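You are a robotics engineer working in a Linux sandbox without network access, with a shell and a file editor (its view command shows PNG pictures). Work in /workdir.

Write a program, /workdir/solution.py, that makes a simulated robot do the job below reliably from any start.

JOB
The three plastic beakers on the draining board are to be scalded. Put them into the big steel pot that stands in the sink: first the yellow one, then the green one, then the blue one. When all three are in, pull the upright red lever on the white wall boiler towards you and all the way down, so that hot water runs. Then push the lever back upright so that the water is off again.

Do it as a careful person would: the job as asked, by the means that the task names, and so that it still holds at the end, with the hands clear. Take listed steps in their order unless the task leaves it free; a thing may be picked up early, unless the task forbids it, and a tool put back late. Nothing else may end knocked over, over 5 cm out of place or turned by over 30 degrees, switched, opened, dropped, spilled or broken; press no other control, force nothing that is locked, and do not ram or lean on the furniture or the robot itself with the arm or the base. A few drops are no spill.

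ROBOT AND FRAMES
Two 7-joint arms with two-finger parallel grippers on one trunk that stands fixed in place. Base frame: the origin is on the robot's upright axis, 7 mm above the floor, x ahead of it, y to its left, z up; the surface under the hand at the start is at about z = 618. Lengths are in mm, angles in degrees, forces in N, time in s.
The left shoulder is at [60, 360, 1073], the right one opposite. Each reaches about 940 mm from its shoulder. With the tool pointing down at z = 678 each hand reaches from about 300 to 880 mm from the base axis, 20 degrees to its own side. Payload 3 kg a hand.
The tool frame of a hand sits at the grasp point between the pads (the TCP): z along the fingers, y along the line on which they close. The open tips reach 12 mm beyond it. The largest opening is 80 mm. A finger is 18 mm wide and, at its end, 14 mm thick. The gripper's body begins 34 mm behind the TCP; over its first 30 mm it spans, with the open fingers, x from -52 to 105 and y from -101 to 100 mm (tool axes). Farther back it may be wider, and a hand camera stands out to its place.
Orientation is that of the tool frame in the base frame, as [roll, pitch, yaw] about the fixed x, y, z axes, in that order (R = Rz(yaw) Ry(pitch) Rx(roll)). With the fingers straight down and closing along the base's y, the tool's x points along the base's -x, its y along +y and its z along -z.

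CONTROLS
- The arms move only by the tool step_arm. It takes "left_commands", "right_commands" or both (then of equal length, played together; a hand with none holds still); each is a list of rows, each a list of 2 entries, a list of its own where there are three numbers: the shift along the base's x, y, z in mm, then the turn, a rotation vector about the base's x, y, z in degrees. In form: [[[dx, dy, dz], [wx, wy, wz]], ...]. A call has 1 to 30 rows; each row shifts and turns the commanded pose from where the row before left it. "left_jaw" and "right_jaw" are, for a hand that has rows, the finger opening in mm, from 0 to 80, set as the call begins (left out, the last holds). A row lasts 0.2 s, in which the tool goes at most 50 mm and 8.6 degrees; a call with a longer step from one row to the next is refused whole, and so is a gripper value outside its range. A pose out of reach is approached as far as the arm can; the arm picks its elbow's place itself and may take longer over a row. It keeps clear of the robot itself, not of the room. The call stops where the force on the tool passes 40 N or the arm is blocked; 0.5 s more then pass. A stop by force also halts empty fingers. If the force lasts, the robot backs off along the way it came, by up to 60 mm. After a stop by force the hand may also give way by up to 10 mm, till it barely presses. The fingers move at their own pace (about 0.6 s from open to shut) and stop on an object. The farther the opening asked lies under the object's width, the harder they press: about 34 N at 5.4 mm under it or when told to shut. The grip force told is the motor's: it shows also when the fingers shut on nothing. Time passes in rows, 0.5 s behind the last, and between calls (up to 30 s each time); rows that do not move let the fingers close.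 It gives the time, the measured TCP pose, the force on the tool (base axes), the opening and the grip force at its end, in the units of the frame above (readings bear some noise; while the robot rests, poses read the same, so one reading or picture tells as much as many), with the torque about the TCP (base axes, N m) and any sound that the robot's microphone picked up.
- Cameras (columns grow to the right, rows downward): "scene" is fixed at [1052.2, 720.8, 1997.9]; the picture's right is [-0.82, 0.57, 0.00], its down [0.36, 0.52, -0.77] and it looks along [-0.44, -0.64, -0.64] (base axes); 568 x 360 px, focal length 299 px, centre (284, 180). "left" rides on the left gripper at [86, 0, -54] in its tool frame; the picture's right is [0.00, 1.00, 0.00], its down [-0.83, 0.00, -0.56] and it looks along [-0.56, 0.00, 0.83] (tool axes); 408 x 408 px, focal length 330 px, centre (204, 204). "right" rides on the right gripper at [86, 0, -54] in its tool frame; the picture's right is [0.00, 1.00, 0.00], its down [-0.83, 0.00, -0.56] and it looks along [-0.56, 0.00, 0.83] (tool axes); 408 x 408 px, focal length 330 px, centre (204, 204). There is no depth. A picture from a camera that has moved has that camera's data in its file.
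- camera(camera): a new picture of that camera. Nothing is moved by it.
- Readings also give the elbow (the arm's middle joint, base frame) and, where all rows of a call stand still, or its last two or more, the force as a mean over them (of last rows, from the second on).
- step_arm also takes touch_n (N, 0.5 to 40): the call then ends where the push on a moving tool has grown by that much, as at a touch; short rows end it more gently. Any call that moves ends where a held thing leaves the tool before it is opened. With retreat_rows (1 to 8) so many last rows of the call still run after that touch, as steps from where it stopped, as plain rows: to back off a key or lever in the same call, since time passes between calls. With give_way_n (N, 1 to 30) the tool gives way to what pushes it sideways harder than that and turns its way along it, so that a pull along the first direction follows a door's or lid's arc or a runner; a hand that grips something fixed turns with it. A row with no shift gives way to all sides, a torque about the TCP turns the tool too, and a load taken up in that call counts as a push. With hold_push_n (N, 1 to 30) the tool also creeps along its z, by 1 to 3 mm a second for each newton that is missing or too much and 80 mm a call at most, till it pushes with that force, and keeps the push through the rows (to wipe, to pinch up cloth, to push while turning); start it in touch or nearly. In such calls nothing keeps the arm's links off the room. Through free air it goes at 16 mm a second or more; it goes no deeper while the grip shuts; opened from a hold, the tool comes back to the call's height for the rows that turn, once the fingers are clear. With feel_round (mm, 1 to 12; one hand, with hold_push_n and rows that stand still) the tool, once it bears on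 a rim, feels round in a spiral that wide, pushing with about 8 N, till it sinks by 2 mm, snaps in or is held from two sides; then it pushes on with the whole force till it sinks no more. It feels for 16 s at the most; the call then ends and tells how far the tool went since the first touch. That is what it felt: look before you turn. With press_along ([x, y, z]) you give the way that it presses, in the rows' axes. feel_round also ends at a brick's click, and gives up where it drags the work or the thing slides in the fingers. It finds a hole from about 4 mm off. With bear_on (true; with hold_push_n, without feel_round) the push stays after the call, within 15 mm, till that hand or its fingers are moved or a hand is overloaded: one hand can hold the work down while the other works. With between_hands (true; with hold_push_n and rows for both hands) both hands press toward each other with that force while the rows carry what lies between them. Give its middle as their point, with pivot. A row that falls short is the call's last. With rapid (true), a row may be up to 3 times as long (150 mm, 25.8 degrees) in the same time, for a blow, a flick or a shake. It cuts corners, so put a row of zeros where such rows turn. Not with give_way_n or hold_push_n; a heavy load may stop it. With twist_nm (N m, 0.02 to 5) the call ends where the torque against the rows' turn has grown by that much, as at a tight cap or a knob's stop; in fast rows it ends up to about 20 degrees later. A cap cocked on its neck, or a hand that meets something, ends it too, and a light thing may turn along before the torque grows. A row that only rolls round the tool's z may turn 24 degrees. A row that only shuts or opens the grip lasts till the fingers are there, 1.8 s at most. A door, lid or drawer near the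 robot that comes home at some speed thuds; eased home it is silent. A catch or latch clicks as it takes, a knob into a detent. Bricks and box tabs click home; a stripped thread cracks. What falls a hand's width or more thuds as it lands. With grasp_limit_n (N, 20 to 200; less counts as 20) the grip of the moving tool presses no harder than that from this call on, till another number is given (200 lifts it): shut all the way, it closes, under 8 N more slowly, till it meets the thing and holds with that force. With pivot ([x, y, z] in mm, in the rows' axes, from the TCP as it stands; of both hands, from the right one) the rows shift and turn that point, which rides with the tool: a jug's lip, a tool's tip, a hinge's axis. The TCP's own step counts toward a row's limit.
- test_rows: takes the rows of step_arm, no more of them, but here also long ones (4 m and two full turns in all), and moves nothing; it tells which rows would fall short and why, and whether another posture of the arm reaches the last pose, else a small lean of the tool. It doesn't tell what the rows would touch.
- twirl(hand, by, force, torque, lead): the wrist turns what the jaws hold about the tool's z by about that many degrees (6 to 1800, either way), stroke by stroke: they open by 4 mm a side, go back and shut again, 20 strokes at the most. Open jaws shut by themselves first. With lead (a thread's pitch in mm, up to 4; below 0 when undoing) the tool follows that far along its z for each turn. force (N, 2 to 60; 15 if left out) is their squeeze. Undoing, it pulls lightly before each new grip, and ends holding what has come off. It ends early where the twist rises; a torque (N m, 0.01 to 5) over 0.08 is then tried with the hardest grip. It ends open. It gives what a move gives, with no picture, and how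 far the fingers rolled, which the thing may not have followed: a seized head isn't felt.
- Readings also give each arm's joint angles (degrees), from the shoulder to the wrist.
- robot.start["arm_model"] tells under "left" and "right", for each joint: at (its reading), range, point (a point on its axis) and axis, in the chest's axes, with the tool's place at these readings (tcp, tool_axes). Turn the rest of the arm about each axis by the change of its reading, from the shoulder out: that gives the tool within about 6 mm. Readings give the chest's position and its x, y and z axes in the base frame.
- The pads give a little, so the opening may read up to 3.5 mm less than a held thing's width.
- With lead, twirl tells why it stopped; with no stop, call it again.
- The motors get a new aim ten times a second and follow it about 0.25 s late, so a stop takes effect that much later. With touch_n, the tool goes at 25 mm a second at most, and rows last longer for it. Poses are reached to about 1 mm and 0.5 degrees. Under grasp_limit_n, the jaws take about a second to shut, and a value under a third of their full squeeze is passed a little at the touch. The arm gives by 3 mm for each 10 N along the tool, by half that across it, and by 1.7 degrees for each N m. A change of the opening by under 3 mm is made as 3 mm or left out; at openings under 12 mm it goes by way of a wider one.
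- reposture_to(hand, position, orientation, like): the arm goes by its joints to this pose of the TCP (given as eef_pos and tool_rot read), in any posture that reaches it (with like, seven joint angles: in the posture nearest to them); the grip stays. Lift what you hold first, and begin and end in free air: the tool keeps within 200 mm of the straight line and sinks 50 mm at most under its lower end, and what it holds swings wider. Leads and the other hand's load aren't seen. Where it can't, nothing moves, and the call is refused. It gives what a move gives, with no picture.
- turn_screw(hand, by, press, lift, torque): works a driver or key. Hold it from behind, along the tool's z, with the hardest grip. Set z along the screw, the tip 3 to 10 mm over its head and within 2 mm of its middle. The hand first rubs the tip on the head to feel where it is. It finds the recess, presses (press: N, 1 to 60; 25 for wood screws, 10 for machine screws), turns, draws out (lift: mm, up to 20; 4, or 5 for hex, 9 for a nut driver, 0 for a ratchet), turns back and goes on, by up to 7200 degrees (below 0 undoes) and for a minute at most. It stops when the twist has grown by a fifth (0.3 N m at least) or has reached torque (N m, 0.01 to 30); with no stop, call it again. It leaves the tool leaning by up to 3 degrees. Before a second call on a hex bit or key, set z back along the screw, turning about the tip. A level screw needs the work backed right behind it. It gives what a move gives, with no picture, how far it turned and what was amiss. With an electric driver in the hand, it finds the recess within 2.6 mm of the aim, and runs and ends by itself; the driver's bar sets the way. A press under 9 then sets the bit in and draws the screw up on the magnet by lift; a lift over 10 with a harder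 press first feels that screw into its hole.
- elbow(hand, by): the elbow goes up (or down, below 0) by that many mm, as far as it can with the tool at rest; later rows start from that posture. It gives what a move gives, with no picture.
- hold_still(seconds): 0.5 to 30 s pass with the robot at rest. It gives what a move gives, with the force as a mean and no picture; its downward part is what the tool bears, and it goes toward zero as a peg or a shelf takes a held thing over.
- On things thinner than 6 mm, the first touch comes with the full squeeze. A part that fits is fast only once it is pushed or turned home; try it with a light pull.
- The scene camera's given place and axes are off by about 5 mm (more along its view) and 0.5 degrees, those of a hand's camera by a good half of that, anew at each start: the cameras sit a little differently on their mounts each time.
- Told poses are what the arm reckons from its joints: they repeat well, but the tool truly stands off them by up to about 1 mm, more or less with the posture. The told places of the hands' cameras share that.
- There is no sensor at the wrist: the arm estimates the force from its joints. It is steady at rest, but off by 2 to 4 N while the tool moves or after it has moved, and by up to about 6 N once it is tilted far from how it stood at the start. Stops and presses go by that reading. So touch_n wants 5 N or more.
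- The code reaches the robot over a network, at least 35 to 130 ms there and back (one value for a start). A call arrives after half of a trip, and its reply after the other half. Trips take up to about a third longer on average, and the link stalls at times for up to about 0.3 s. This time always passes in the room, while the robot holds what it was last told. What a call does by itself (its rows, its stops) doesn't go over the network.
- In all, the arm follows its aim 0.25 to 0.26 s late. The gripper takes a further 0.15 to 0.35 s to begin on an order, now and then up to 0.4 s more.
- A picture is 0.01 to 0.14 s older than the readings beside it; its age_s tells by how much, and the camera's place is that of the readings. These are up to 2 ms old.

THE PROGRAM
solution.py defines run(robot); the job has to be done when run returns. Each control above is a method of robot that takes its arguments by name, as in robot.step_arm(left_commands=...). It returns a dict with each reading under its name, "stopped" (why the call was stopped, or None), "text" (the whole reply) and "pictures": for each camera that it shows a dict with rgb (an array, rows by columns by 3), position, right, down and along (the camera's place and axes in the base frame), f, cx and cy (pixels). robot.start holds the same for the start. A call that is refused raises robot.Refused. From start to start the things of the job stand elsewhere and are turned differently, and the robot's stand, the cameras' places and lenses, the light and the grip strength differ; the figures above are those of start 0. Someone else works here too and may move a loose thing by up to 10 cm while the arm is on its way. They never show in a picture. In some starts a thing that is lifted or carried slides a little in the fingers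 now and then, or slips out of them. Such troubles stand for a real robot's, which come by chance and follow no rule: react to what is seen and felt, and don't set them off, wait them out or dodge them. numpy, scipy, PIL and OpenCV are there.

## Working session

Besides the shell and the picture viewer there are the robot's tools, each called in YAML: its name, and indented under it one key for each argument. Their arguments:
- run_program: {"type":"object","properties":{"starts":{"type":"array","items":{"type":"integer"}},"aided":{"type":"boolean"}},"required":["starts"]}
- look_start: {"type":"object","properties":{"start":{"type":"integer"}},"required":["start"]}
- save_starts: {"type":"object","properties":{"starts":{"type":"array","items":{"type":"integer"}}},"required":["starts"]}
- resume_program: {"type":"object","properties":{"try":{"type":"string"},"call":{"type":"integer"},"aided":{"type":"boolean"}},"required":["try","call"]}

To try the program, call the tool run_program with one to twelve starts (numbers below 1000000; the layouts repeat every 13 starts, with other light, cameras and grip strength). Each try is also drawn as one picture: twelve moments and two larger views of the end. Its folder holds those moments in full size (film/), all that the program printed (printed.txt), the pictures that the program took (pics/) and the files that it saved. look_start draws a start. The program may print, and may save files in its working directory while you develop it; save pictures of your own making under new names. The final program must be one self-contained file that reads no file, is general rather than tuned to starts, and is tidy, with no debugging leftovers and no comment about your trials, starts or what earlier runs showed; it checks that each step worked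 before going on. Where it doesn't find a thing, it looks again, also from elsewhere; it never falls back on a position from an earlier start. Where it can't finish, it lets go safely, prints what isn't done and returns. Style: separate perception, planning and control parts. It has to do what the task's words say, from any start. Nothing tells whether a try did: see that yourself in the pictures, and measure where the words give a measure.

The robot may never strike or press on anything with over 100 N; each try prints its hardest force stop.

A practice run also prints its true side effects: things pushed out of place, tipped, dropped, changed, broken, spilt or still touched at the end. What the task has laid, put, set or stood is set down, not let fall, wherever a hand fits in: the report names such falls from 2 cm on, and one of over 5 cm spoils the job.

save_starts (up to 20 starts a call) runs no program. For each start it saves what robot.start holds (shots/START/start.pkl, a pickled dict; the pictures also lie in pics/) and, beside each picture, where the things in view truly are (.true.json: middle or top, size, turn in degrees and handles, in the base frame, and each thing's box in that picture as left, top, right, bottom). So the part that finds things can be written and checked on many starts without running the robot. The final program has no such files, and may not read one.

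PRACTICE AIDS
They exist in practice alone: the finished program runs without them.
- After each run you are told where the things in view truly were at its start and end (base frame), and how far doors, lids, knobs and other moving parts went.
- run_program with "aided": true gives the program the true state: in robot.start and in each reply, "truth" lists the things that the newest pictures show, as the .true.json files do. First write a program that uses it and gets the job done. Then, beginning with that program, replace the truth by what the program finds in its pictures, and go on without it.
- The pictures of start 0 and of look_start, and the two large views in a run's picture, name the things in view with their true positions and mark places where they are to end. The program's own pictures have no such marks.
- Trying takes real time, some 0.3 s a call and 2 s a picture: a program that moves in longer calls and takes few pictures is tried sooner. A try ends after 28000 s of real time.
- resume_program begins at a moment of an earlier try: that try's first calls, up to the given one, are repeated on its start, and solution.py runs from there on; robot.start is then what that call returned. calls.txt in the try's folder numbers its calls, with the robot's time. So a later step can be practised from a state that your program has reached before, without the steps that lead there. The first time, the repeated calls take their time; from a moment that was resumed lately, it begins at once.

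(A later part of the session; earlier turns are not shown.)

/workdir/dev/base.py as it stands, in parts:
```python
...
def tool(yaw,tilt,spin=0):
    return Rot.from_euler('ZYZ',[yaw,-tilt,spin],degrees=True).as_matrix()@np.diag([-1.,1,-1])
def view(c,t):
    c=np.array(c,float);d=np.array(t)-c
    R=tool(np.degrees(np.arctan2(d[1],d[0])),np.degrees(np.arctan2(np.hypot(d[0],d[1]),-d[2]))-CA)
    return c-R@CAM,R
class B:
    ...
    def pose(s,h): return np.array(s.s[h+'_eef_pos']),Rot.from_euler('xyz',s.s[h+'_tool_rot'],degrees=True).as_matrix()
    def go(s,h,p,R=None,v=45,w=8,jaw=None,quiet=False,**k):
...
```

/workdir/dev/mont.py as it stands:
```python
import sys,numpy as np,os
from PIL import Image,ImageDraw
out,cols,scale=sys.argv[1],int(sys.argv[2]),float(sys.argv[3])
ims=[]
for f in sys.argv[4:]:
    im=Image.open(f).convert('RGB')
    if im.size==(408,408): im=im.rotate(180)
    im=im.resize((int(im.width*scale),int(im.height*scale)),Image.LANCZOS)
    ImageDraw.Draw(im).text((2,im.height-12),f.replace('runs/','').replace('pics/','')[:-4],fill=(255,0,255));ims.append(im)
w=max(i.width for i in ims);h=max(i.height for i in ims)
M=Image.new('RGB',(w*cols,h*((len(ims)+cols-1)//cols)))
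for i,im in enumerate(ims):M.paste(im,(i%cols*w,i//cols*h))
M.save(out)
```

```bash
cd /workdir; sed -n 48,56p runs/018_start0/calls.txt | tr '\n' ';'; cp dev/base.py solution.py; cat >> solution.py <<'EOF'
def run(robot):
    b=B(robot)
    def tr(tag):
        if b.s['stopped']: print(b.s['stopped'])
        robot.camera(camera='right');b.s=robot.hold_still(seconds=0.5)
        print(tag,b.s['right_gripper_width'],b.s['right_contact_force'],b.s['left_contact_force'],[(x['centre'],x.get('own_corners',[])[2:3]) for x in b.s['truth'] if 'scrap' in x['name'] or (x['name']=='beaker' and abs(x['centre'][1])<100)])
    p0,R0=b.pose('right');c=np.array([620,-41,893.])
    def put(a,off):
        Q=Rot.from_rotvec([0,a,0],degrees=True).as_matrix()
        b.go('right',c+Q@(p0-c)+off,Q@R0,v=6,w=3,quiet=1);tr((a,off))
    put(-20,(5,0,35));put(-45,(12,0,55));put(-70,(15,0,62))
    for k in range(1,8): put(-70,(15-8*k,0,62+5*k))
EOF
```

```text
48 99.3 s step_arm;49 102.5 s step_arm;50 103.5 s step_arm;51 103.5 s camera;52 104.5 s hold_still;53 105.9 s step_arm;54 105.9 s camera;55 107.0 s hold_still;56 108.3 s step_arm;
```

resume_program:
  try: "018_start0"
  call: 52
  aided: true

```text
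start 0: the program ran to its end; ended at 129 s after 30 calls; force stops 0; side effects: juice beaker is still touched; wiper scrap is still touched; picture: runs/022_start0/film.png
truly, at the start (base frame, mm): beaker middle [612.0, -166.0, 939.0], turned -1.0 degrees; stock pot top [809.0, -373.0, 628.0], turned -1.0 degrees; beaker middle [594.0, -41.0, 939.0], turned -1.0 degrees; beaker middle [608.0, 387.0, 939.0], turned -73.0 degrees; boiler tap middle [790.0, -292.0, 1480.0], turned to 0.0 degrees (shut 0.0, open 60.0); pot sink mixer spout middle [981.0, -321.0, 1263.0], turned to -18.0 degrees (shut -80.0, open 80.0); wiper paper roll middle [861.0, 285.0, 991.0], turned -1.0 degrees
truly, at the end (base frame, mm): beaker middle [523.0, -40.0, 982.0], turned 5.0 degrees; beaker middle [608.0, 387.0, 939.0], turned -73.0 degrees; boiler tap middle [790.0, -292.0, 1480.0], turned to 0.0 degrees (shut 0.0, open 60.0); paper scrap middle [670.0, -29.0, 893.0], its own corners [[732.0, -52.0, 889.0], [732.0, -25.0, 891.0], [604.0, -22.0, 890.0], [644.0, -23.0, 889.0]], 28% lying open; fitting leaflet middle [924.0, 64.0, 889.0], its own corners [[853.0, -39.0, 889.0], [995.0, -38.0, 889.0], [995.0, 167.0, 889.0], [853.0, 166.0, 890.0]], 100% lying open; torn paper towel middle [649.0, 173.0, 896.0], its own corners [[542.0, 18.0, 896.0], [751.0, 12.0, 890.0], [756.0, 326.0, 917.0], [548.0, 334.0, 891.0]], 100% lying open; small carton middle [1070.0, -66.0, 981.0], turned 0.0 degrees; wiper paper roll middle [861.0, 285.0, 991.0], turned -1.0 degrees; small carton middle [1064.0, 77.0, 978.0], turned -4.0 degrees; carton flap middle [1062.0, 45.0, 1078.0], turned to 16.0 degrees (shut 0.0, open 170.0); carton flap middle [1070.0, -35.0, 1081.0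], turned to 12.0 degrees (shut 0.0, open 170.0); carton flap middle [1070.0, -97.0, 1077.0], turned to 4.0 degrees (shut 0.0, open 170.0); carton flap middle [1066.0, 108.0, 1073.0], turned to 6.0 degrees (shut 0.0, open 170.0); stock pot middle [808.0, -369.0, 723.0], turned -1.0 degrees; small carton middle [1060.0, 227.0, 976.0], turned 3.0 degrees; pot sink hot tap middle [1015.0, -267.0, 1129.0], turned to 0.0 degrees (shut 0.0, open 120.0)
truly, parts that move: boiler tap turns from 0 (shut) to 60 (open) degrees: 0 at the start, 0 to 0 on the way, 0 at the end; pot sink mixer spout turns from -80 (shut) to 80 (open) degrees: -18 at the start, -18 to -18 on the way, -18 at the end; carton flap turns from 0 (shut) to 170 (open) degrees: 10 at the start, 10 to 10 on the way, 10 at the end; carton flap turns from 0 (shut) to 170 (open) degrees: 28 at the start, 28 to 28 on the way, 28 at the end; carton flap turns from 0 (shut) to 170 (open) degrees: 16 at the start, 16 to 16 on the way, 16 at the end; carton flap turns from 0 (shut) to 170 (open) degrees: 12 at the start, 12 to 12 on the way, 12 at the end; carton flap turns from 0 (shut) to 170 (open) degrees: 6 at the start, 6 to 6 on the way, 6 at the end; carton flap turns from 0 (shut) to 170 (open) degrees: 4 at the start, 4 to 4 on the way, 4 at the end
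(-20, (5, 0, 35)) 5.5 [0.9, 0.3, -1.1] [-2.0, 0.7, 11.9] [([585.0, -40.0, 962.0], []), ([687.0, -39.0, 903.0], [[631.0, -37.0, 935.0]])]
(-45, (12, 0, 55)) 5.5 [0.2, 1.0, -1.1] [-2.1, 0.3, 11.6] [([581.0, -40.0, 962.0], []), ([691.0, -39.0, 909.0], [[642.0, -57.0, 937.0]])]
(-70, (15, 0, 62)) 5.5 [-2.0, 0.1, 0.7] [-0.7, -0.6, 12.1] [([583.0, -40.0, 947.0], []), ([691.0, -34.0, 908.0], [[640.0, -46.0, 941.0]])]
(-70, (7, 0, 67)) 5.5 [-0.9, 0.0, 0.0] [-1.2, -0.4, 11.9] [([575.0, -40.0, 950.0], []), ([688.0, -37.0, 904.0], [[634.0, -50.0, 934.0]])]
(-70, (-1, 0, 72)) 5.5 [1.2, 0.7, -0.6] [-2.9, -0.1, 12.2] [([567.0, -40.0, 957.0], []), ([684.0, -38.0, 901.0], [[628.0, -44.0, 928.0]])]
(-70, (-9, 0, 77)) 5.5 [4.2, 0.5, -1.7] [-4.8, 0.1, 12.6] [([560.0, -40.0, 962.0], []), ([681.0, -36.0, 900.0], [[618.0, -34.0, 922.0]])]
(-70, (-17, 0, 82)) 5.5 [4.0, -0.3, -1.0] [-6.1, 0.0, 12.7] [([551.0, -40.0, 967.0], []), ([675.0, -35.0, 901.0], [[612.0, -34.0, 922.0]])]
(-70, (-25, 0, 87)) 5.5 [6.0, -0.5, -3.4] [-7.2, -0.1, 13.0] [([544.0, -41.0, 971.0], []), ([671.0, -35.0, 902.0], [[607.0, -34.0, 923.0]])]
(-70, (-33, 0, 92)) 5.5 [7.1, -0.2, -3.1] [-8.7, -0.1, 13.1] [([535.0, -40.0, 976.0], []), ([668.0, -35.0, 902.0], [[601.0, -34.0, 925.0]])]
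(-70, (-41, 0, 97)) 5.5 [-2.2, 0.8, 0.7] [-1.9, -0.4, 11.4] [([523.0, -40.0, 982.0], []), ([670.0, -29.0, 893.0], [[604.0, -22.0, 890.0]])]
```

```bash
cd /workdir && python dev/mont.py pics/m.png 5 0.75 $(ls runs/022_start0/pics/*right.png | tail -10)
```

```text
(no output)
```

View /workdir/pics/m.png

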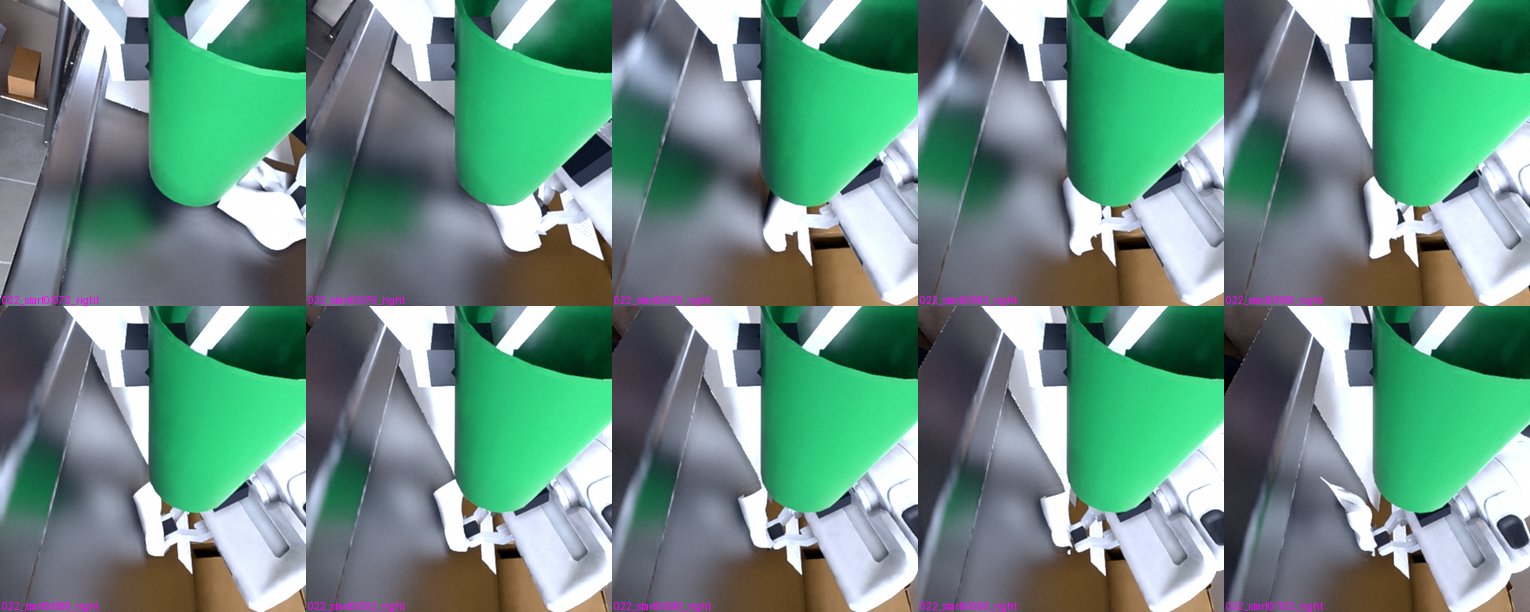

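```bash
cd /workdir && cp dev/base.py solution.py; cat >> solution.py <<'EOF'
def run(robot):
    b=B(robot)
    def tr(tag):
        robot.camera(camera='left');b.s=robot.hold_still(seconds=0.5)
        print(tag,b.s['right_gripper_width'],b.s['right_contact_force'],[(x['centre'],x.get('own_corners',[0,0,x.get('tilt')])[2]) for x in b.s['truth'] if 'scrap' in x['name'] or (x['name']=='beaker' and abs(x['centre'][1])<100)])
    b.go('right',(650,-40,1100),tool(90,0),jaw=60,quiet=1)
    R=tool(180,0)
    b.go('right',(735,-40,1030),R,quiet=1)
    b.s=robot.elbow(hand='right',by=200)
    b.go('left',(540,300,1200),tool(-60,30),quiet=1)
    b.go('left',*view((630,290,1050),(650,-40,990)),quiet=1)
    b.go('right',(735,-40,903),R,v=15,quiet=1)
    b.go('right',(735,-40,903),R,jaw=0,quiet=1);tr('pinch')
    for x,z in ((715,960),(680,1000),(650,1020),(635,1040),(628,1060),(625,1085),(625,1110),(625,1140)):
        b.go('right',(x,-38,z),R,v=8,quiet=1);tr((x,z))
EOF
```

```text
(no output)
```

resume_program:
  try: "009_start0"
  call: 39
  aided: true

```text
start 0: the program ran to its end; ended at 115 s after 33 calls; force stops 0; side effects: wiper scrap was pushed out of place; wiper scrap is still touched; picture: runs/023_start0/film.png
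truly, at the start (base frame, mm): beaker middle [612.0, -166.0, 939.0], turned -1.0 degrees; stock pot top [809.0, -373.0, 628.0], turned -1.0 degrees; beaker middle [594.0, -41.0, 939.0], turned -1.0 degrees; beaker middle [608.0, 387.0, 939.0], turned -73.0 degrees; boiler tap middle [790.0, -292.0, 1480.0], turned to 0.0 degrees (shut 0.0, open 60.0); pot sink mixer spout middle [981.0, -321.0, 1263.0], turned to -18.0 degrees (shut -80.0, open 80.0); wiper paper roll middle [861.0, 285.0, 991.0], turned -1.0 degrees
truly, at the end (base frame, mm): beaker middle [600.0, -37.0, 919.0], turned -70.0 degrees; beaker middle [608.0, 387.0, 939.0], turned -73.0 degrees; boiler tap middle [790.0, -292.0, 1480.0], turned to 0.0 degrees (shut 0.0, open 60.0); paper scrap middle [604.0, -39.0, 1115.0], its own corners [[645.0, -38.0, 1134.0], [634.0, -34.0, 1127.0], [556.0, -28.0, 1082.0], [602.0, -45.0, 1067.0]], 17% lying open; torn paper towel middle [649.0, 173.0, 896.0], its own corners [[542.0, 18.0, 896.0], [751.0, 12.0, 890.0], [756.0, 326.0, 917.0], [548.0, 334.0, 891.0]], 100% lying open; wiper paper roll middle [861.0, 285.0, 991.0], turned -1.0 degrees; fitting leaflet middle [924.0, 64.0, 889.0], its own corners [[853.0, -39.0, 889.0], [995.0, -38.0, 889.0], [995.0, 167.0, 889.0], [853.0, 166.0, 890.0]], 100% lying open; carton flap middle [1062.0, 196.0, 1070.0], turned to 10.0 degrees (shut 0.0, open 170.0); carton flap middle [1058.0, 261.0, 1079.0], turned to 28.0 degrees (shut 0.0, open 170.0); carton flap middle [1066.0, 108.0, 1073.0], turned to 6.0 degrees (shut 0.0, open 170.0); small carton middle [1060.0, 227.0, 976.0], turned 3.0 degrees; carton flap middle [1070.0, -35.0, 1081.0], turned to 12.0 degrees (shut 0.0, open 170.0); carton flap middle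 [1062.0, 45.0, 1078.0], turned to 16.0 degrees (shut 0.0, open 170.0)
truly, parts that move: boiler tap turns from 0 (shut) to 60 (open) degrees: 0 at the start, 0 to 0 on the way, 0 at the end; pot sink mixer spout turns from -80 (shut) to 80 (open) degrees: -18 at the start, -18 to -18 on the way, -18 at the end; carton flap turns from 0 (shut) to 170 (open) degrees: 12 at the start, 12 to 12 on the way, 12 at the end; carton flap turns from 0 (shut) to 170 (open) degrees: 16 at the start, 16 to 16 on the way, 16 at the end; carton flap turns from 0 (shut) to 170 (open) degrees: 4 at the start, 4 to 4 on the way, 4 at the end; pot sink hot tap turns from 0 (shut) to 120 (open) degrees: 0 at the start, 0 to 0 on the way, 0 at the end; carton flap turns from 0 (shut) to 170 (open) degrees: 6 at the start, 6 to 6 on the way, 6 at the end; carton flap turns from 0 (shut) to 170 (open) degrees: 10 at the start, 10 to 10 on the way, 10 at the end
pinch 2.2 [1.7, 0.9, -0.2] [([594.0, -41.0, 939.0], 0), ([686.0, -42.0, 898.0], [620.0, -31.0, 898.0])]
(715, 960) 2.2 [1.7, 0.4, -2.3] [([594.0, -41.0, 939.0], 0), ([676.0, -39.0, 942.0], [612.0, -18.0, 924.0])]
(680, 1000) 2.2 [0.4, 1.0, -0.6] [([594.0, -41.0, 939.0], 0), ([652.0, -34.0, 977.0], [595.0, -9.0, 956.0])]
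(650, 1020) 2.2 [1.2, 1.3, -0.4] [([594.0, -41.0, 939.0], 0), ([635.0, -34.0, 997.0], [590.0, -8.0, 969.0])]
(635, 1040) 2.2 [1.4, 1.3, -2.0] [([594.0, -41.0, 939.0], 0), ([622.0, -35.0, 1018.0], [584.0, -7.0, 981.0])]
(628, 1060) 2.2 [1.0, 0.4, -1.6] [([589.0, -42.0, 941.0], 6), ([616.0, -37.0, 1035.0], [579.0, -13.0, 996.0])]
(625, 1085) 2.2 [0.1, 1.0, -1.6] [([600.0, -38.0, 920.0], 86), ([604.0, -39.0, 1059.0], [556.0, -27.0, 1026.0])]
(625, 1110) 2.2 [0.0, 1.9, -0.7] [([600.0, -37.0, 919.0], 86), ([604.0, -39.0, 1084.0], [556.0, -27.0, 1050.0])]
(625, 1140) 2.2 [0.6, 1.9, -0.6] [([600.0, -37.0, 919.0], 86), ([604.0, -39.0, 1115.0], [556.0, -28.0, 1082.0])]
```

```bash
cd /workdir && python dev/mont.py pics/m.png 5 0.75 $(ls runs/023_start0/pics/*left.png | tail -9)
```

```text
(no output)
```

View /workdir/pics/m.png

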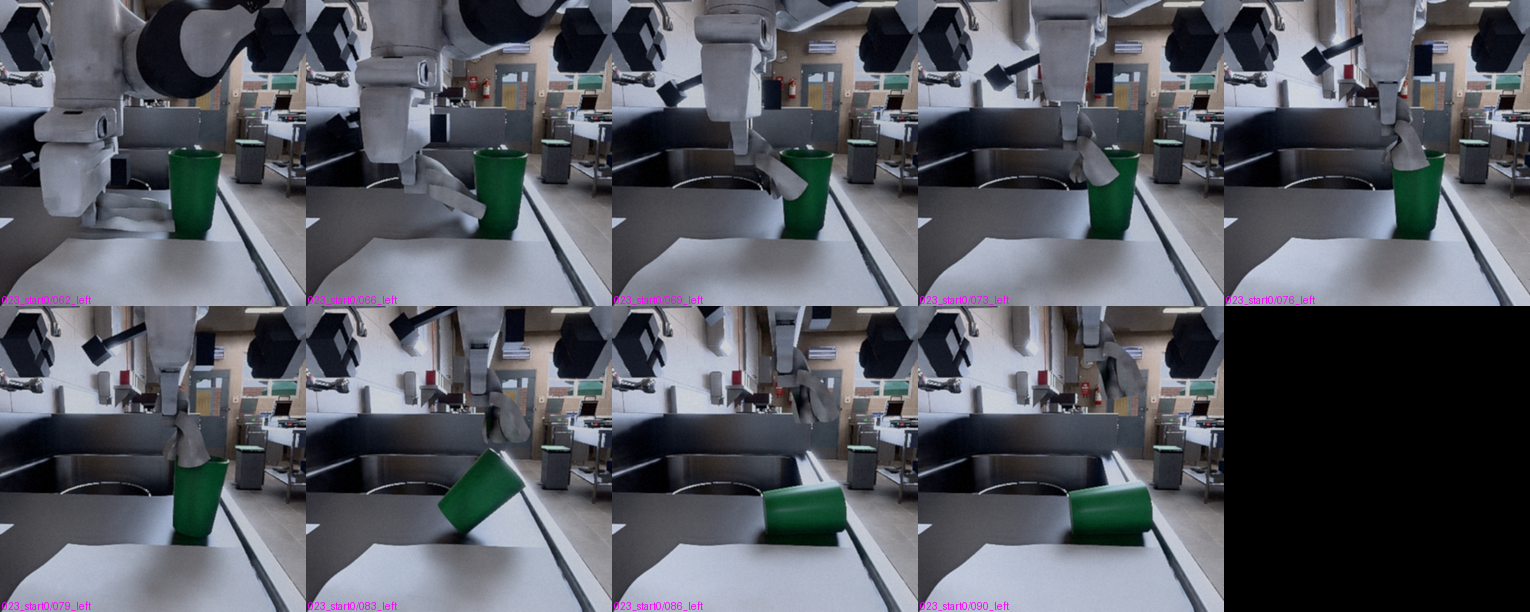

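```bash
cd /workdir && grep -H "near" runs/021_*/printed.txt | awk '{print}' | cut -c1-110 | head -40; sed -n 44,50p runs/023_start0/calls.txt | tr '\n' ';'
cat > dev/mk_lift.sh <<'XEOF'
cp dev/base.py solution.py; cat >> solution.py <<EOF
def run(robot):
    b=B(robot);R=tool(180,0)
    def tr(tag):
        print(tag,[(x['centre'],x.get('own_corners',[0,0,x.get('tilt')])[2]) for x in b.s['truth'] if 'scrap' in x['name'] or (x['name']=='beaker' and abs(x['centre'][1])<100)])
    for i,(x,z) in enumerate(($1)):
        b.go('right',(x,-40,z),R,v=8,quiet=1);tr((x,z))
        robot.camera(camera='left')
EOF
XEOF
bash dev/mk_lift.sh "(725,940),(712,970),(700,1000),(700,1020),(700,1035),(700,1050),(700,1065),(700,1080),(700,1100),(700,1130)"
```

```text
runs/021_start1/printed.txt:   near right [593.7  -6.2 950.7] shift [-0.2 -1.8  0. ] [ 21.5   7.9  15.1 115.7 
runs/021_start1/printed.txt:   near right [567.9 116.3 950.7] shift [ 2.8 -5.   0. ] [  38.    19.9    2.4   9
runs/021_start1/printed.txt:   near left [619.2 557.2 950.7] shift [0.  2.1 0. ] [-18.1  10.7  -5.8 107.7   6.
runs/021_start1/printed.txt:   near right [572.   50.4 950.7] shift [ 1.9 -0.3  0. ] [  38.9   30.8    1.9   7
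runs/021_start11/printed.txt:   near right [ 282.4 -501.5  955.5] shift [ 2.2 -1.8  0. ] [ -31.5  -40.1   -2.6
runs/021_start11/printed.txt:   near right [ 365.6 -404.1  955.5] shift [ 2.4 -0.   0. ] [ -7.5 -33.7   0.8 15
runs/021_start11/printed.txt:   near right [ 756.2 -184.5  955.5] shift [0.6 1.2 0. ] [ 19.   19.6  -4.1  97.3
runs/021_start14/printed.txt:   near right [ 483.4 -348.   954.2] shift [1.5 2.8 0. ] [  7.4 -14.1   0.9 137.1
runs/021_start14/printed.txt:   near right [ 550.9 -243.9  954.2] shift [ 1.2 -0.8  0. ] [   9.2  -12.4   -0.2
runs/021_start15/printed.txt:   near right [ 496.2 -590.1  947.4] shift [ 66.1 -15.    0. ] [ -29.8   -6.9   -
runs/021_start15/printed.txt:   near right [ 498.4 -590.   947.4] shift [2.1 0.1 0. ] [ -27.7    4.4    0.1  1
runs/021_start15/printed.txt:   near right [ 496.2 -468.2  947.4] shift [ 2.9 -1.2  0. ] [ -14.7   -6.7   -3.5
runs/021_start15/printed.txt:   near right [ 752.6 -134.9  947.4] shift [-0.5  0.6  0. ] [15.3 24.4  0.4 90.9 
runs/021_start26/printed.txt:   near left [586.4 421.4 949.2] shift [2.1 2.2 0. ] [  3.    4.7 -16.4 116.7  21
runs/021_start26/printed.txt:   near left [483.4 496.  949.2] shift [-0.3  1.7  0. ] [ -8.7 -17.7  -2.4 140.8 
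runs/021_start26/printed.txt:   near left [192.1 808.4 949.2] shift [-1.9  3.5  0. ] [-56.   -5.4 -18.9 127.4 
runs/021_start3/printed.txt:   near right [606.3 209.7 952.5] shift [33.6 20.5  0. ] [49.5 28.2  1.  86.2 -6.5
runs/021_start3/printed.txt:   near right [607.5 209.3 952.5] shift [ 1.3 -0.4  0. ] [46.  35.   3.8 75.3 -4.4
runs/021_start3/printed.txt:   near right [564.1 313.2 952.5] shift [ 2.2 -0.9  0. ] [52.3 51.8  0.6 44.8 -4. 
runs/021_start3/printed.txt:   near left [666.9 750.5 952.5] shift [0.5 1.7 0. ] [-35.5  36.1  -1.   68.8   4.
runs/021_start3/printed.txt:   near right [567.  244.5 952.5] shift [-1.5 -3.8  0. ] [ 50.1  34.7   2.   75.2 
44 89.3 s step_arm;45 91.6 s step_arm;46 93.1 s step_arm;47 93.1 s camera;48 94.2 s hold_still;49 96.3 s step_arm;50 96.3 s camera;
```

resume_program:
  try: "023_start0"
  call: 48
  aided: true

```text
start 0: the program ran to its end; ended at 107 s after 20 calls; force stops 0; side effects: wiper scrap was pushed out of place; wiper scrap is still touched; picture: runs/024_start0/film.png
truly, at the start (base frame, mm): beaker middle [612.0, -166.0, 939.0], turned -1.0 degrees; stock pot top [809.0, -373.0, 628.0], turned -1.0 degrees; beaker middle [594.0, -41.0, 939.0], turned -1.0 degrees; beaker middle [608.0, 387.0, 939.0], turned -73.0 degrees; boiler tap middle [790.0, -292.0, 1480.0], turned to 0.0 degrees (shut 0.0, open 60.0); pot sink mixer spout middle [981.0, -321.0, 1263.0], turned to -18.0 degrees (shut -80.0, open 80.0); wiper paper roll middle [861.0, 285.0, 991.0], turned -1.0 degrees
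truly, at the end (base frame, mm): beaker middle [655.0, -43.0, 920.0], turned -62.0 degrees; beaker middle [608.0, 387.0, 939.0], turned -73.0 degrees; boiler tap middle [790.0, -292.0, 1480.0], turned to 0.0 degrees (shut 0.0, open 60.0); paper scrap middle [676.0, -43.0, 1105.0], its own corners [[720.0, -40.0, 1123.0], [709.0, -33.0, 1114.0], [627.0, -40.0, 1079.0], [667.0, -51.0, 1060.0]], 19% lying open; torn paper towel middle [649.0, 173.0, 896.0], its own corners [[542.0, 18.0, 896.0], [751.0, 12.0, 890.0], [756.0, 326.0, 917.0], [548.0, 334.0, 891.0]], 100% lying open; wiper paper roll middle [861.0, 285.0, 991.0], turned -1.0 degrees; fitting leaflet middle [924.0, 64.0, 889.0], its own corners [[853.0, -39.0, 889.0], [995.0, -38.0, 889.0], [995.0, 167.0, 889.0], [853.0, 166.0, 890.0]], 100% lying open; carton flap middle [1070.0, -35.0, 1081.0], turned to 12.0 degrees (shut 0.0, open 170.0); carton flap middle [1062.0, 45.0, 1078.0], turned to 16.0 degrees (shut 0.0, open 170.0); carton flap middle [1070.0, -97.0, 1077.0], turned to 4.0 degrees (shut 0.0, open 170.0); pot sink hot tap middle [1015.0, -267.0, 1129.0], turned to 0.0 degrees (shut 0.0, open 120.0); carton flap middle [1066.0, 108.0, 1073.0], turned to 6.0 degrees (shut 0.0, open 170.0); small carton middle [1070.0, -66.0, 981.0], turned 0.0 degrees; small carton middle [1064.0, 77.0, 978.0], turned -4.0 degrees; pot sink mixer spout middle [981.0, -321.0, 1263.0], turned to -18.0 degrees (shut -80.0, open 80.0); carton flap middle [1062.0, 196.0, 1070.0], turned to 10.0 degrees (shut 0.0, open 170.0)
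truly, parts that move: boiler tap turns from 0 (shut) to 60 (open) degrees: 0 at the start, 0 to 0 on the way, 0 at the end; pot sink mixer spout turns from -80 (shut) to 80 (open) degrees: -18 at the start, -18 to -18 on the way, -18 at the end; carton flap turns from 0 (shut) to 170 (open) degrees: 12 at the start, 12 to 12 on the way, 12 at the end; carton flap turns from 0 (shut) to 170 (open) degrees: 16 at the start, 16 to 16 on the way, 16 at the end; carton flap turns from 0 (shut) to 170 (open) degrees: 4 at the start, 4 to 4 on the way, 4 at the end; pot sink hot tap turns from 0 (shut) to 120 (open) degrees: 0 at the start, 0 to 0 on the way, 0 at the end; carton flap turns from 0 (shut) to 170 (open) degrees: 6 at the start, 6 to 6 on the way, 6 at the end; carton flap turns from 0 (shut) to 170 (open) degrees: 10 at the start, 10 to 10 on the way, 10 at the end
(725, 940) [([595.0, -41.0, 939.0], 0), ([681.0, -42.0, 926.0], [616.0, -22.0, 909.0])]
(712, 970) [([595.0, -41.0, 939.0], 0), ([674.0, -41.0, 952.0], [614.0, -17.0, 931.0])]
(700, 1000) [([595.0, -41.0, 939.0], 0), ([667.0, -39.0, 980.0], [612.0, -10.0, 958.0])]
(700, 1020) [([595.0, -41.0, 939.0], 0), ([668.0, -38.0, 1001.0], [614.0, -10.0, 980.0])]
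(700, 1035) [([595.0, -41.0, 939.0], 0), ([669.0, -38.0, 1015.0], [615.0, -5.0, 995.0])]
(700, 1050) [([598.0, -41.0, 939.0], 0), ([670.0, -40.0, 1028.0], [619.0, -16.0, 1001.0])]
(700, 1065) [([627.0, -42.0, 939.0], 2), ([679.0, -42.0, 1039.0], [638.0, -35.0, 1012.0])]
(700, 1080) [([653.0, -42.0, 945.0], 21), ([681.0, -43.0, 1054.0], [641.0, -35.0, 1025.0])]
(700, 1100) [([655.0, -45.0, 920.0], 85), ([677.0, -42.0, 1074.0], [630.0, -37.0, 1047.0])]
(700, 1130) [([655.0, -46.0, 919.0], 86), ([676.0, -43.0, 1105.0], [627.0, -39.0, 1079.0])]
```

```bash
cd /workdir && python dev/mont.py pics/m.png 5 0.7 $(ls runs/024_start0/pics/*left.png | tail -10)
```

```text
(no output)
```

View /workdir/pics/m.png

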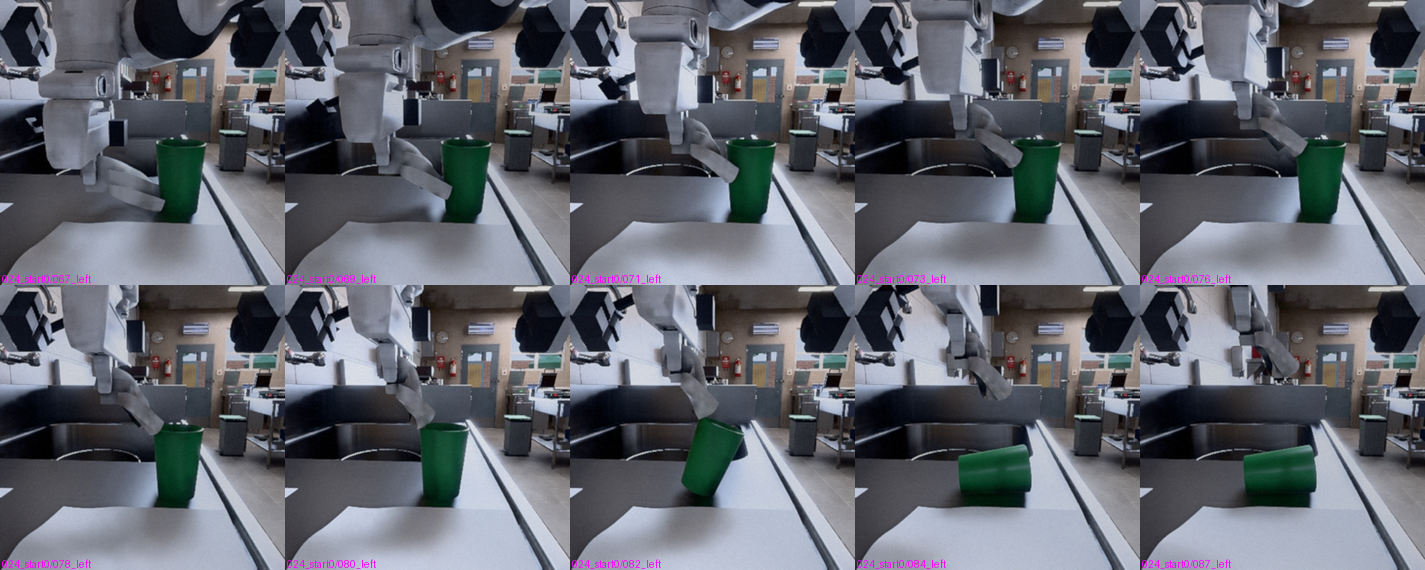

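```bash
cd /workdir && ls . src dev runs && wc -l src/* && cat src/10_head.py src/15_debug.py
```

```text
.:
dev
pics
runs
shots
solution.py
src
start0

dev:
S1.py
base.py
build.sh
ed.py
f1.py
f2.py
k1.py
lib.py
m1.py
m2.py
m3.py
m4.py
m5.py
mk_lift.sh
mont.py
p1.py
p2.py
t1.py
t2.py
t3.py

runs:
006_start0
007_start0
008_start0
009_start0
010_start0
011_start0
012_start0
013_start0
014_start0
015_start0
016_start0
017_start0
018_start0
019_start0
020_start0
021_start1
021_start11
021_start14
021_start15
021_start26
021_start3
022_start0
023_start0
024_start0

src:
10_head.py
15_debug.py
20_see.py
30_arm.py
40_plan.py
50_control.py
60_job.py
  146 src/10_head.py
    8 src/15_debug.py
  415 src/20_see.py
  206 src/30_arm.py
  323 src/40_plan.py
  123 src/50_control.py
  345 src/60_job.py
 1566 total
"""Scald three beakers: stand them in the pot in the sink, then open and shut the boiler's tap.

Parts: dimensions, geometry, perception, planning, control, and the job itself.
Lengths are in mm, joint angles in radians, other angles in degrees.
"""
import itertools
from dataclasses import dataclass, field, replace

import cv2
import numpy as np
from scipy import ndimage
from scipy.spatial.transform import Rotation, Slerp

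# ======================================================================================
# Dimensions
# ======================================================================================

HANDS = ("left", "right")
ORDER = ("yellow", "green", "blue")
UP = np.array([0.0, 0.0, 1.0])

WORKTOP_HEIGHT = 893.0          # a standard worktop; only the start of the search for the real one
SINK_HALF, SINK_CORNER, SINK_DEPTH = 251.0, 75.0, 266.0
POT_INNER, POT_RIM, POT_HANDLES, POT_DEPTH = 125.7, 128.2, 175.0, 194.5
POT_FLOOR = -260.5              # above the worktop
BEAKER_HEIGHT, BEAKER_RIM, BEAKER_FOOT = 100.5, 35.3, 26.3
BEAKER_WALL_SLOPE = 4.5
LEVER_LENGTH, LEVER_GRIP, LEVER_TRAVEL = 73.0, 56.0, 60.0

CAMERA_IN_TOOL = np.array([86.8, 0.0, -53.7])
CAMERA_SLANT = 34.1             # between the camera's view and the fingers

# The fittings in the sink's frame: origin in the middle of the sink's opening,
# x toward the wall, y toward the draining board.
TAP_IN_SINK = np.array([-38.0, 147.0, 568.0])
FITTING_BOXES = np.array([
    [[-322, -320, -40], [-294, 1600, 12]],      # front lip
    [[-322, -330, -40], [380, -303, 172]],      # end upstand
    [[300, -900, -900], [900, 2000, 1500]],     # wall
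    [[66, -72, 475], [400, 320, 1500]],         # boiler
    [[40, 38, 530], [70, 125, 665]],            # its control panel
    [[150, -20, 205], [400, 210, 290]],         # mixer
    [[170, 305, 0], [400, 800, 225]],           # stores at the back of the board
    [[-75, 627, 0], [121, 823, 208]],           # paper roll
    [[-1500, 1080, -900], [-320, 2000, 15]],    # side table
], float)
TAP_BOX = np.array([[[-56, 129, 502], [70, 165, 643]]], float)
SPOUT_BALLS = np.array([[142 - 90 * np.cos(a), 123 + 28 * np.cos(a), 330 + 90 * np.sin(a), 15]
                        for a in np.linspace(0, 3.6, 13)])


# ======================================================================================
# Geometry
# ======================================================================================

def unit(v):
    v = np.asarray(v, float)
    return v / (np.linalg.norm(v, axis=-1, keepdims=True) + 1e-12)


def length(v):
    return np.sqrt(np.einsum("...i,...i", v, v))


def turn(vector):
    """Rotation matrices of rotation vectors."""
    return Rotation.from_rotvec(vector, degrees=True).as_matrix()


def turn_between(first, second):
    """Rotation vectors, in base axes, that take the first orientations to the second."""
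    return Rotation.from_matrix(second @ np.swapaxes(first, -1, -2)).as_rotvec(degrees=True)


def apply(rot, vector):
    return np.einsum("...ij,...j->...i", rot, vector)


def bearing(v):
    return np.degrees(np.arctan2(v[..., 1], v[..., 0]))


def level(angle):
    """The level unit vectors with these bearings."""
    a = np.radians(angle)
    return np.stack([np.cos(a), np.sin(a), np.zeros_like(a)], -1)


def tool_rot(heading, tilt, spin=0.0):
    """Fingers down, then tilted to point along the heading, then spun about their own axis."""
    angles = np.stack(np.broadcast_arrays(heading, -np.asarray(tilt), spin), -1)
    return Rotation.from_euler("ZYZ", angles, degrees=True).as_matrix() @ np.diag([-1.0, 1.0, -1.0])


def combinations(*axes):
    """All combinations of the given values, one array for each axis."""
    return np.array(list(itertools.product(*axes)), float).T


@dataclass
class Sink:
    """The middle of the sink's opening and the bearing toward the wall."""
    origin: np.ndarray
    heading: float

    @property
    def rot(self):
        return turn(self.heading * UP)

    def to_base(self, points):
        return np.asarray(points, float) @ self.rot.T + self.origin

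    def from_base(self, points):
        return (points - self.origin) @ self.rot

    def inside_by(self, points):
        """How far inside the opening's outline points lie, seen from above."""
        off = np.abs(self.from_base(points)[..., :2]) - (SINK_HALF - SINK_CORNER)
        return SINK_CORNER - length(np.maximum(off, 0)) - np.minimum(off.max(-1), 0)

    def holds(self, points):
        return self.inside_by(points) > 15

    def on_board(self, points):
        local = self.from_base(points)
        return (np.abs(local[..., 0]) < 310) & (local[..., 1] > 150) & (local[..., 1] < 1300)


@dataclass
class Beaker:
    """The middle of a beaker's foot and the direction from there to its mouth."""
    foot: np.ndarray
    axis: np.ndarray = field(default_factory=UP.copy)

    @property
    def mouth(self):
        return self.foot + BEAKER_HEIGHT * self.axis

    @property
    def middle(self):
        return self.foot + BEAKER_HEIGHT / 2 * self.axis

    @property
    def upright(self):
        return self.axis[2] > 0.9

import pickle, time  #DBG
np.set_printoptions(suppress=True, precision=1, linewidth=220, legacy="1.25")  #DBG
def log(*a): print(*[round(float(x), 2) if isinstance(x, (float, np.floating)) else x for x in a], flush=True)  #DBG
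_kept = []  #DBG
def keep(picture, hand):  #DBG
    _kept.append(dict(picture=picture, tool=(hand.pos, hand.rot), opening=hand.width, mount=hand.mount_error, hand=hand.name, t=hand.reading["t"]))  #DBG
    pickle.dump(_kept[-1], open(f"v{len(_kept):02d}.pkl", "wb"))  #DBG
def truth(hand, name, key): return [x[key] for x in hand.reading.get("truth", []) if x["name"] == name and key in x]  #DBG
```

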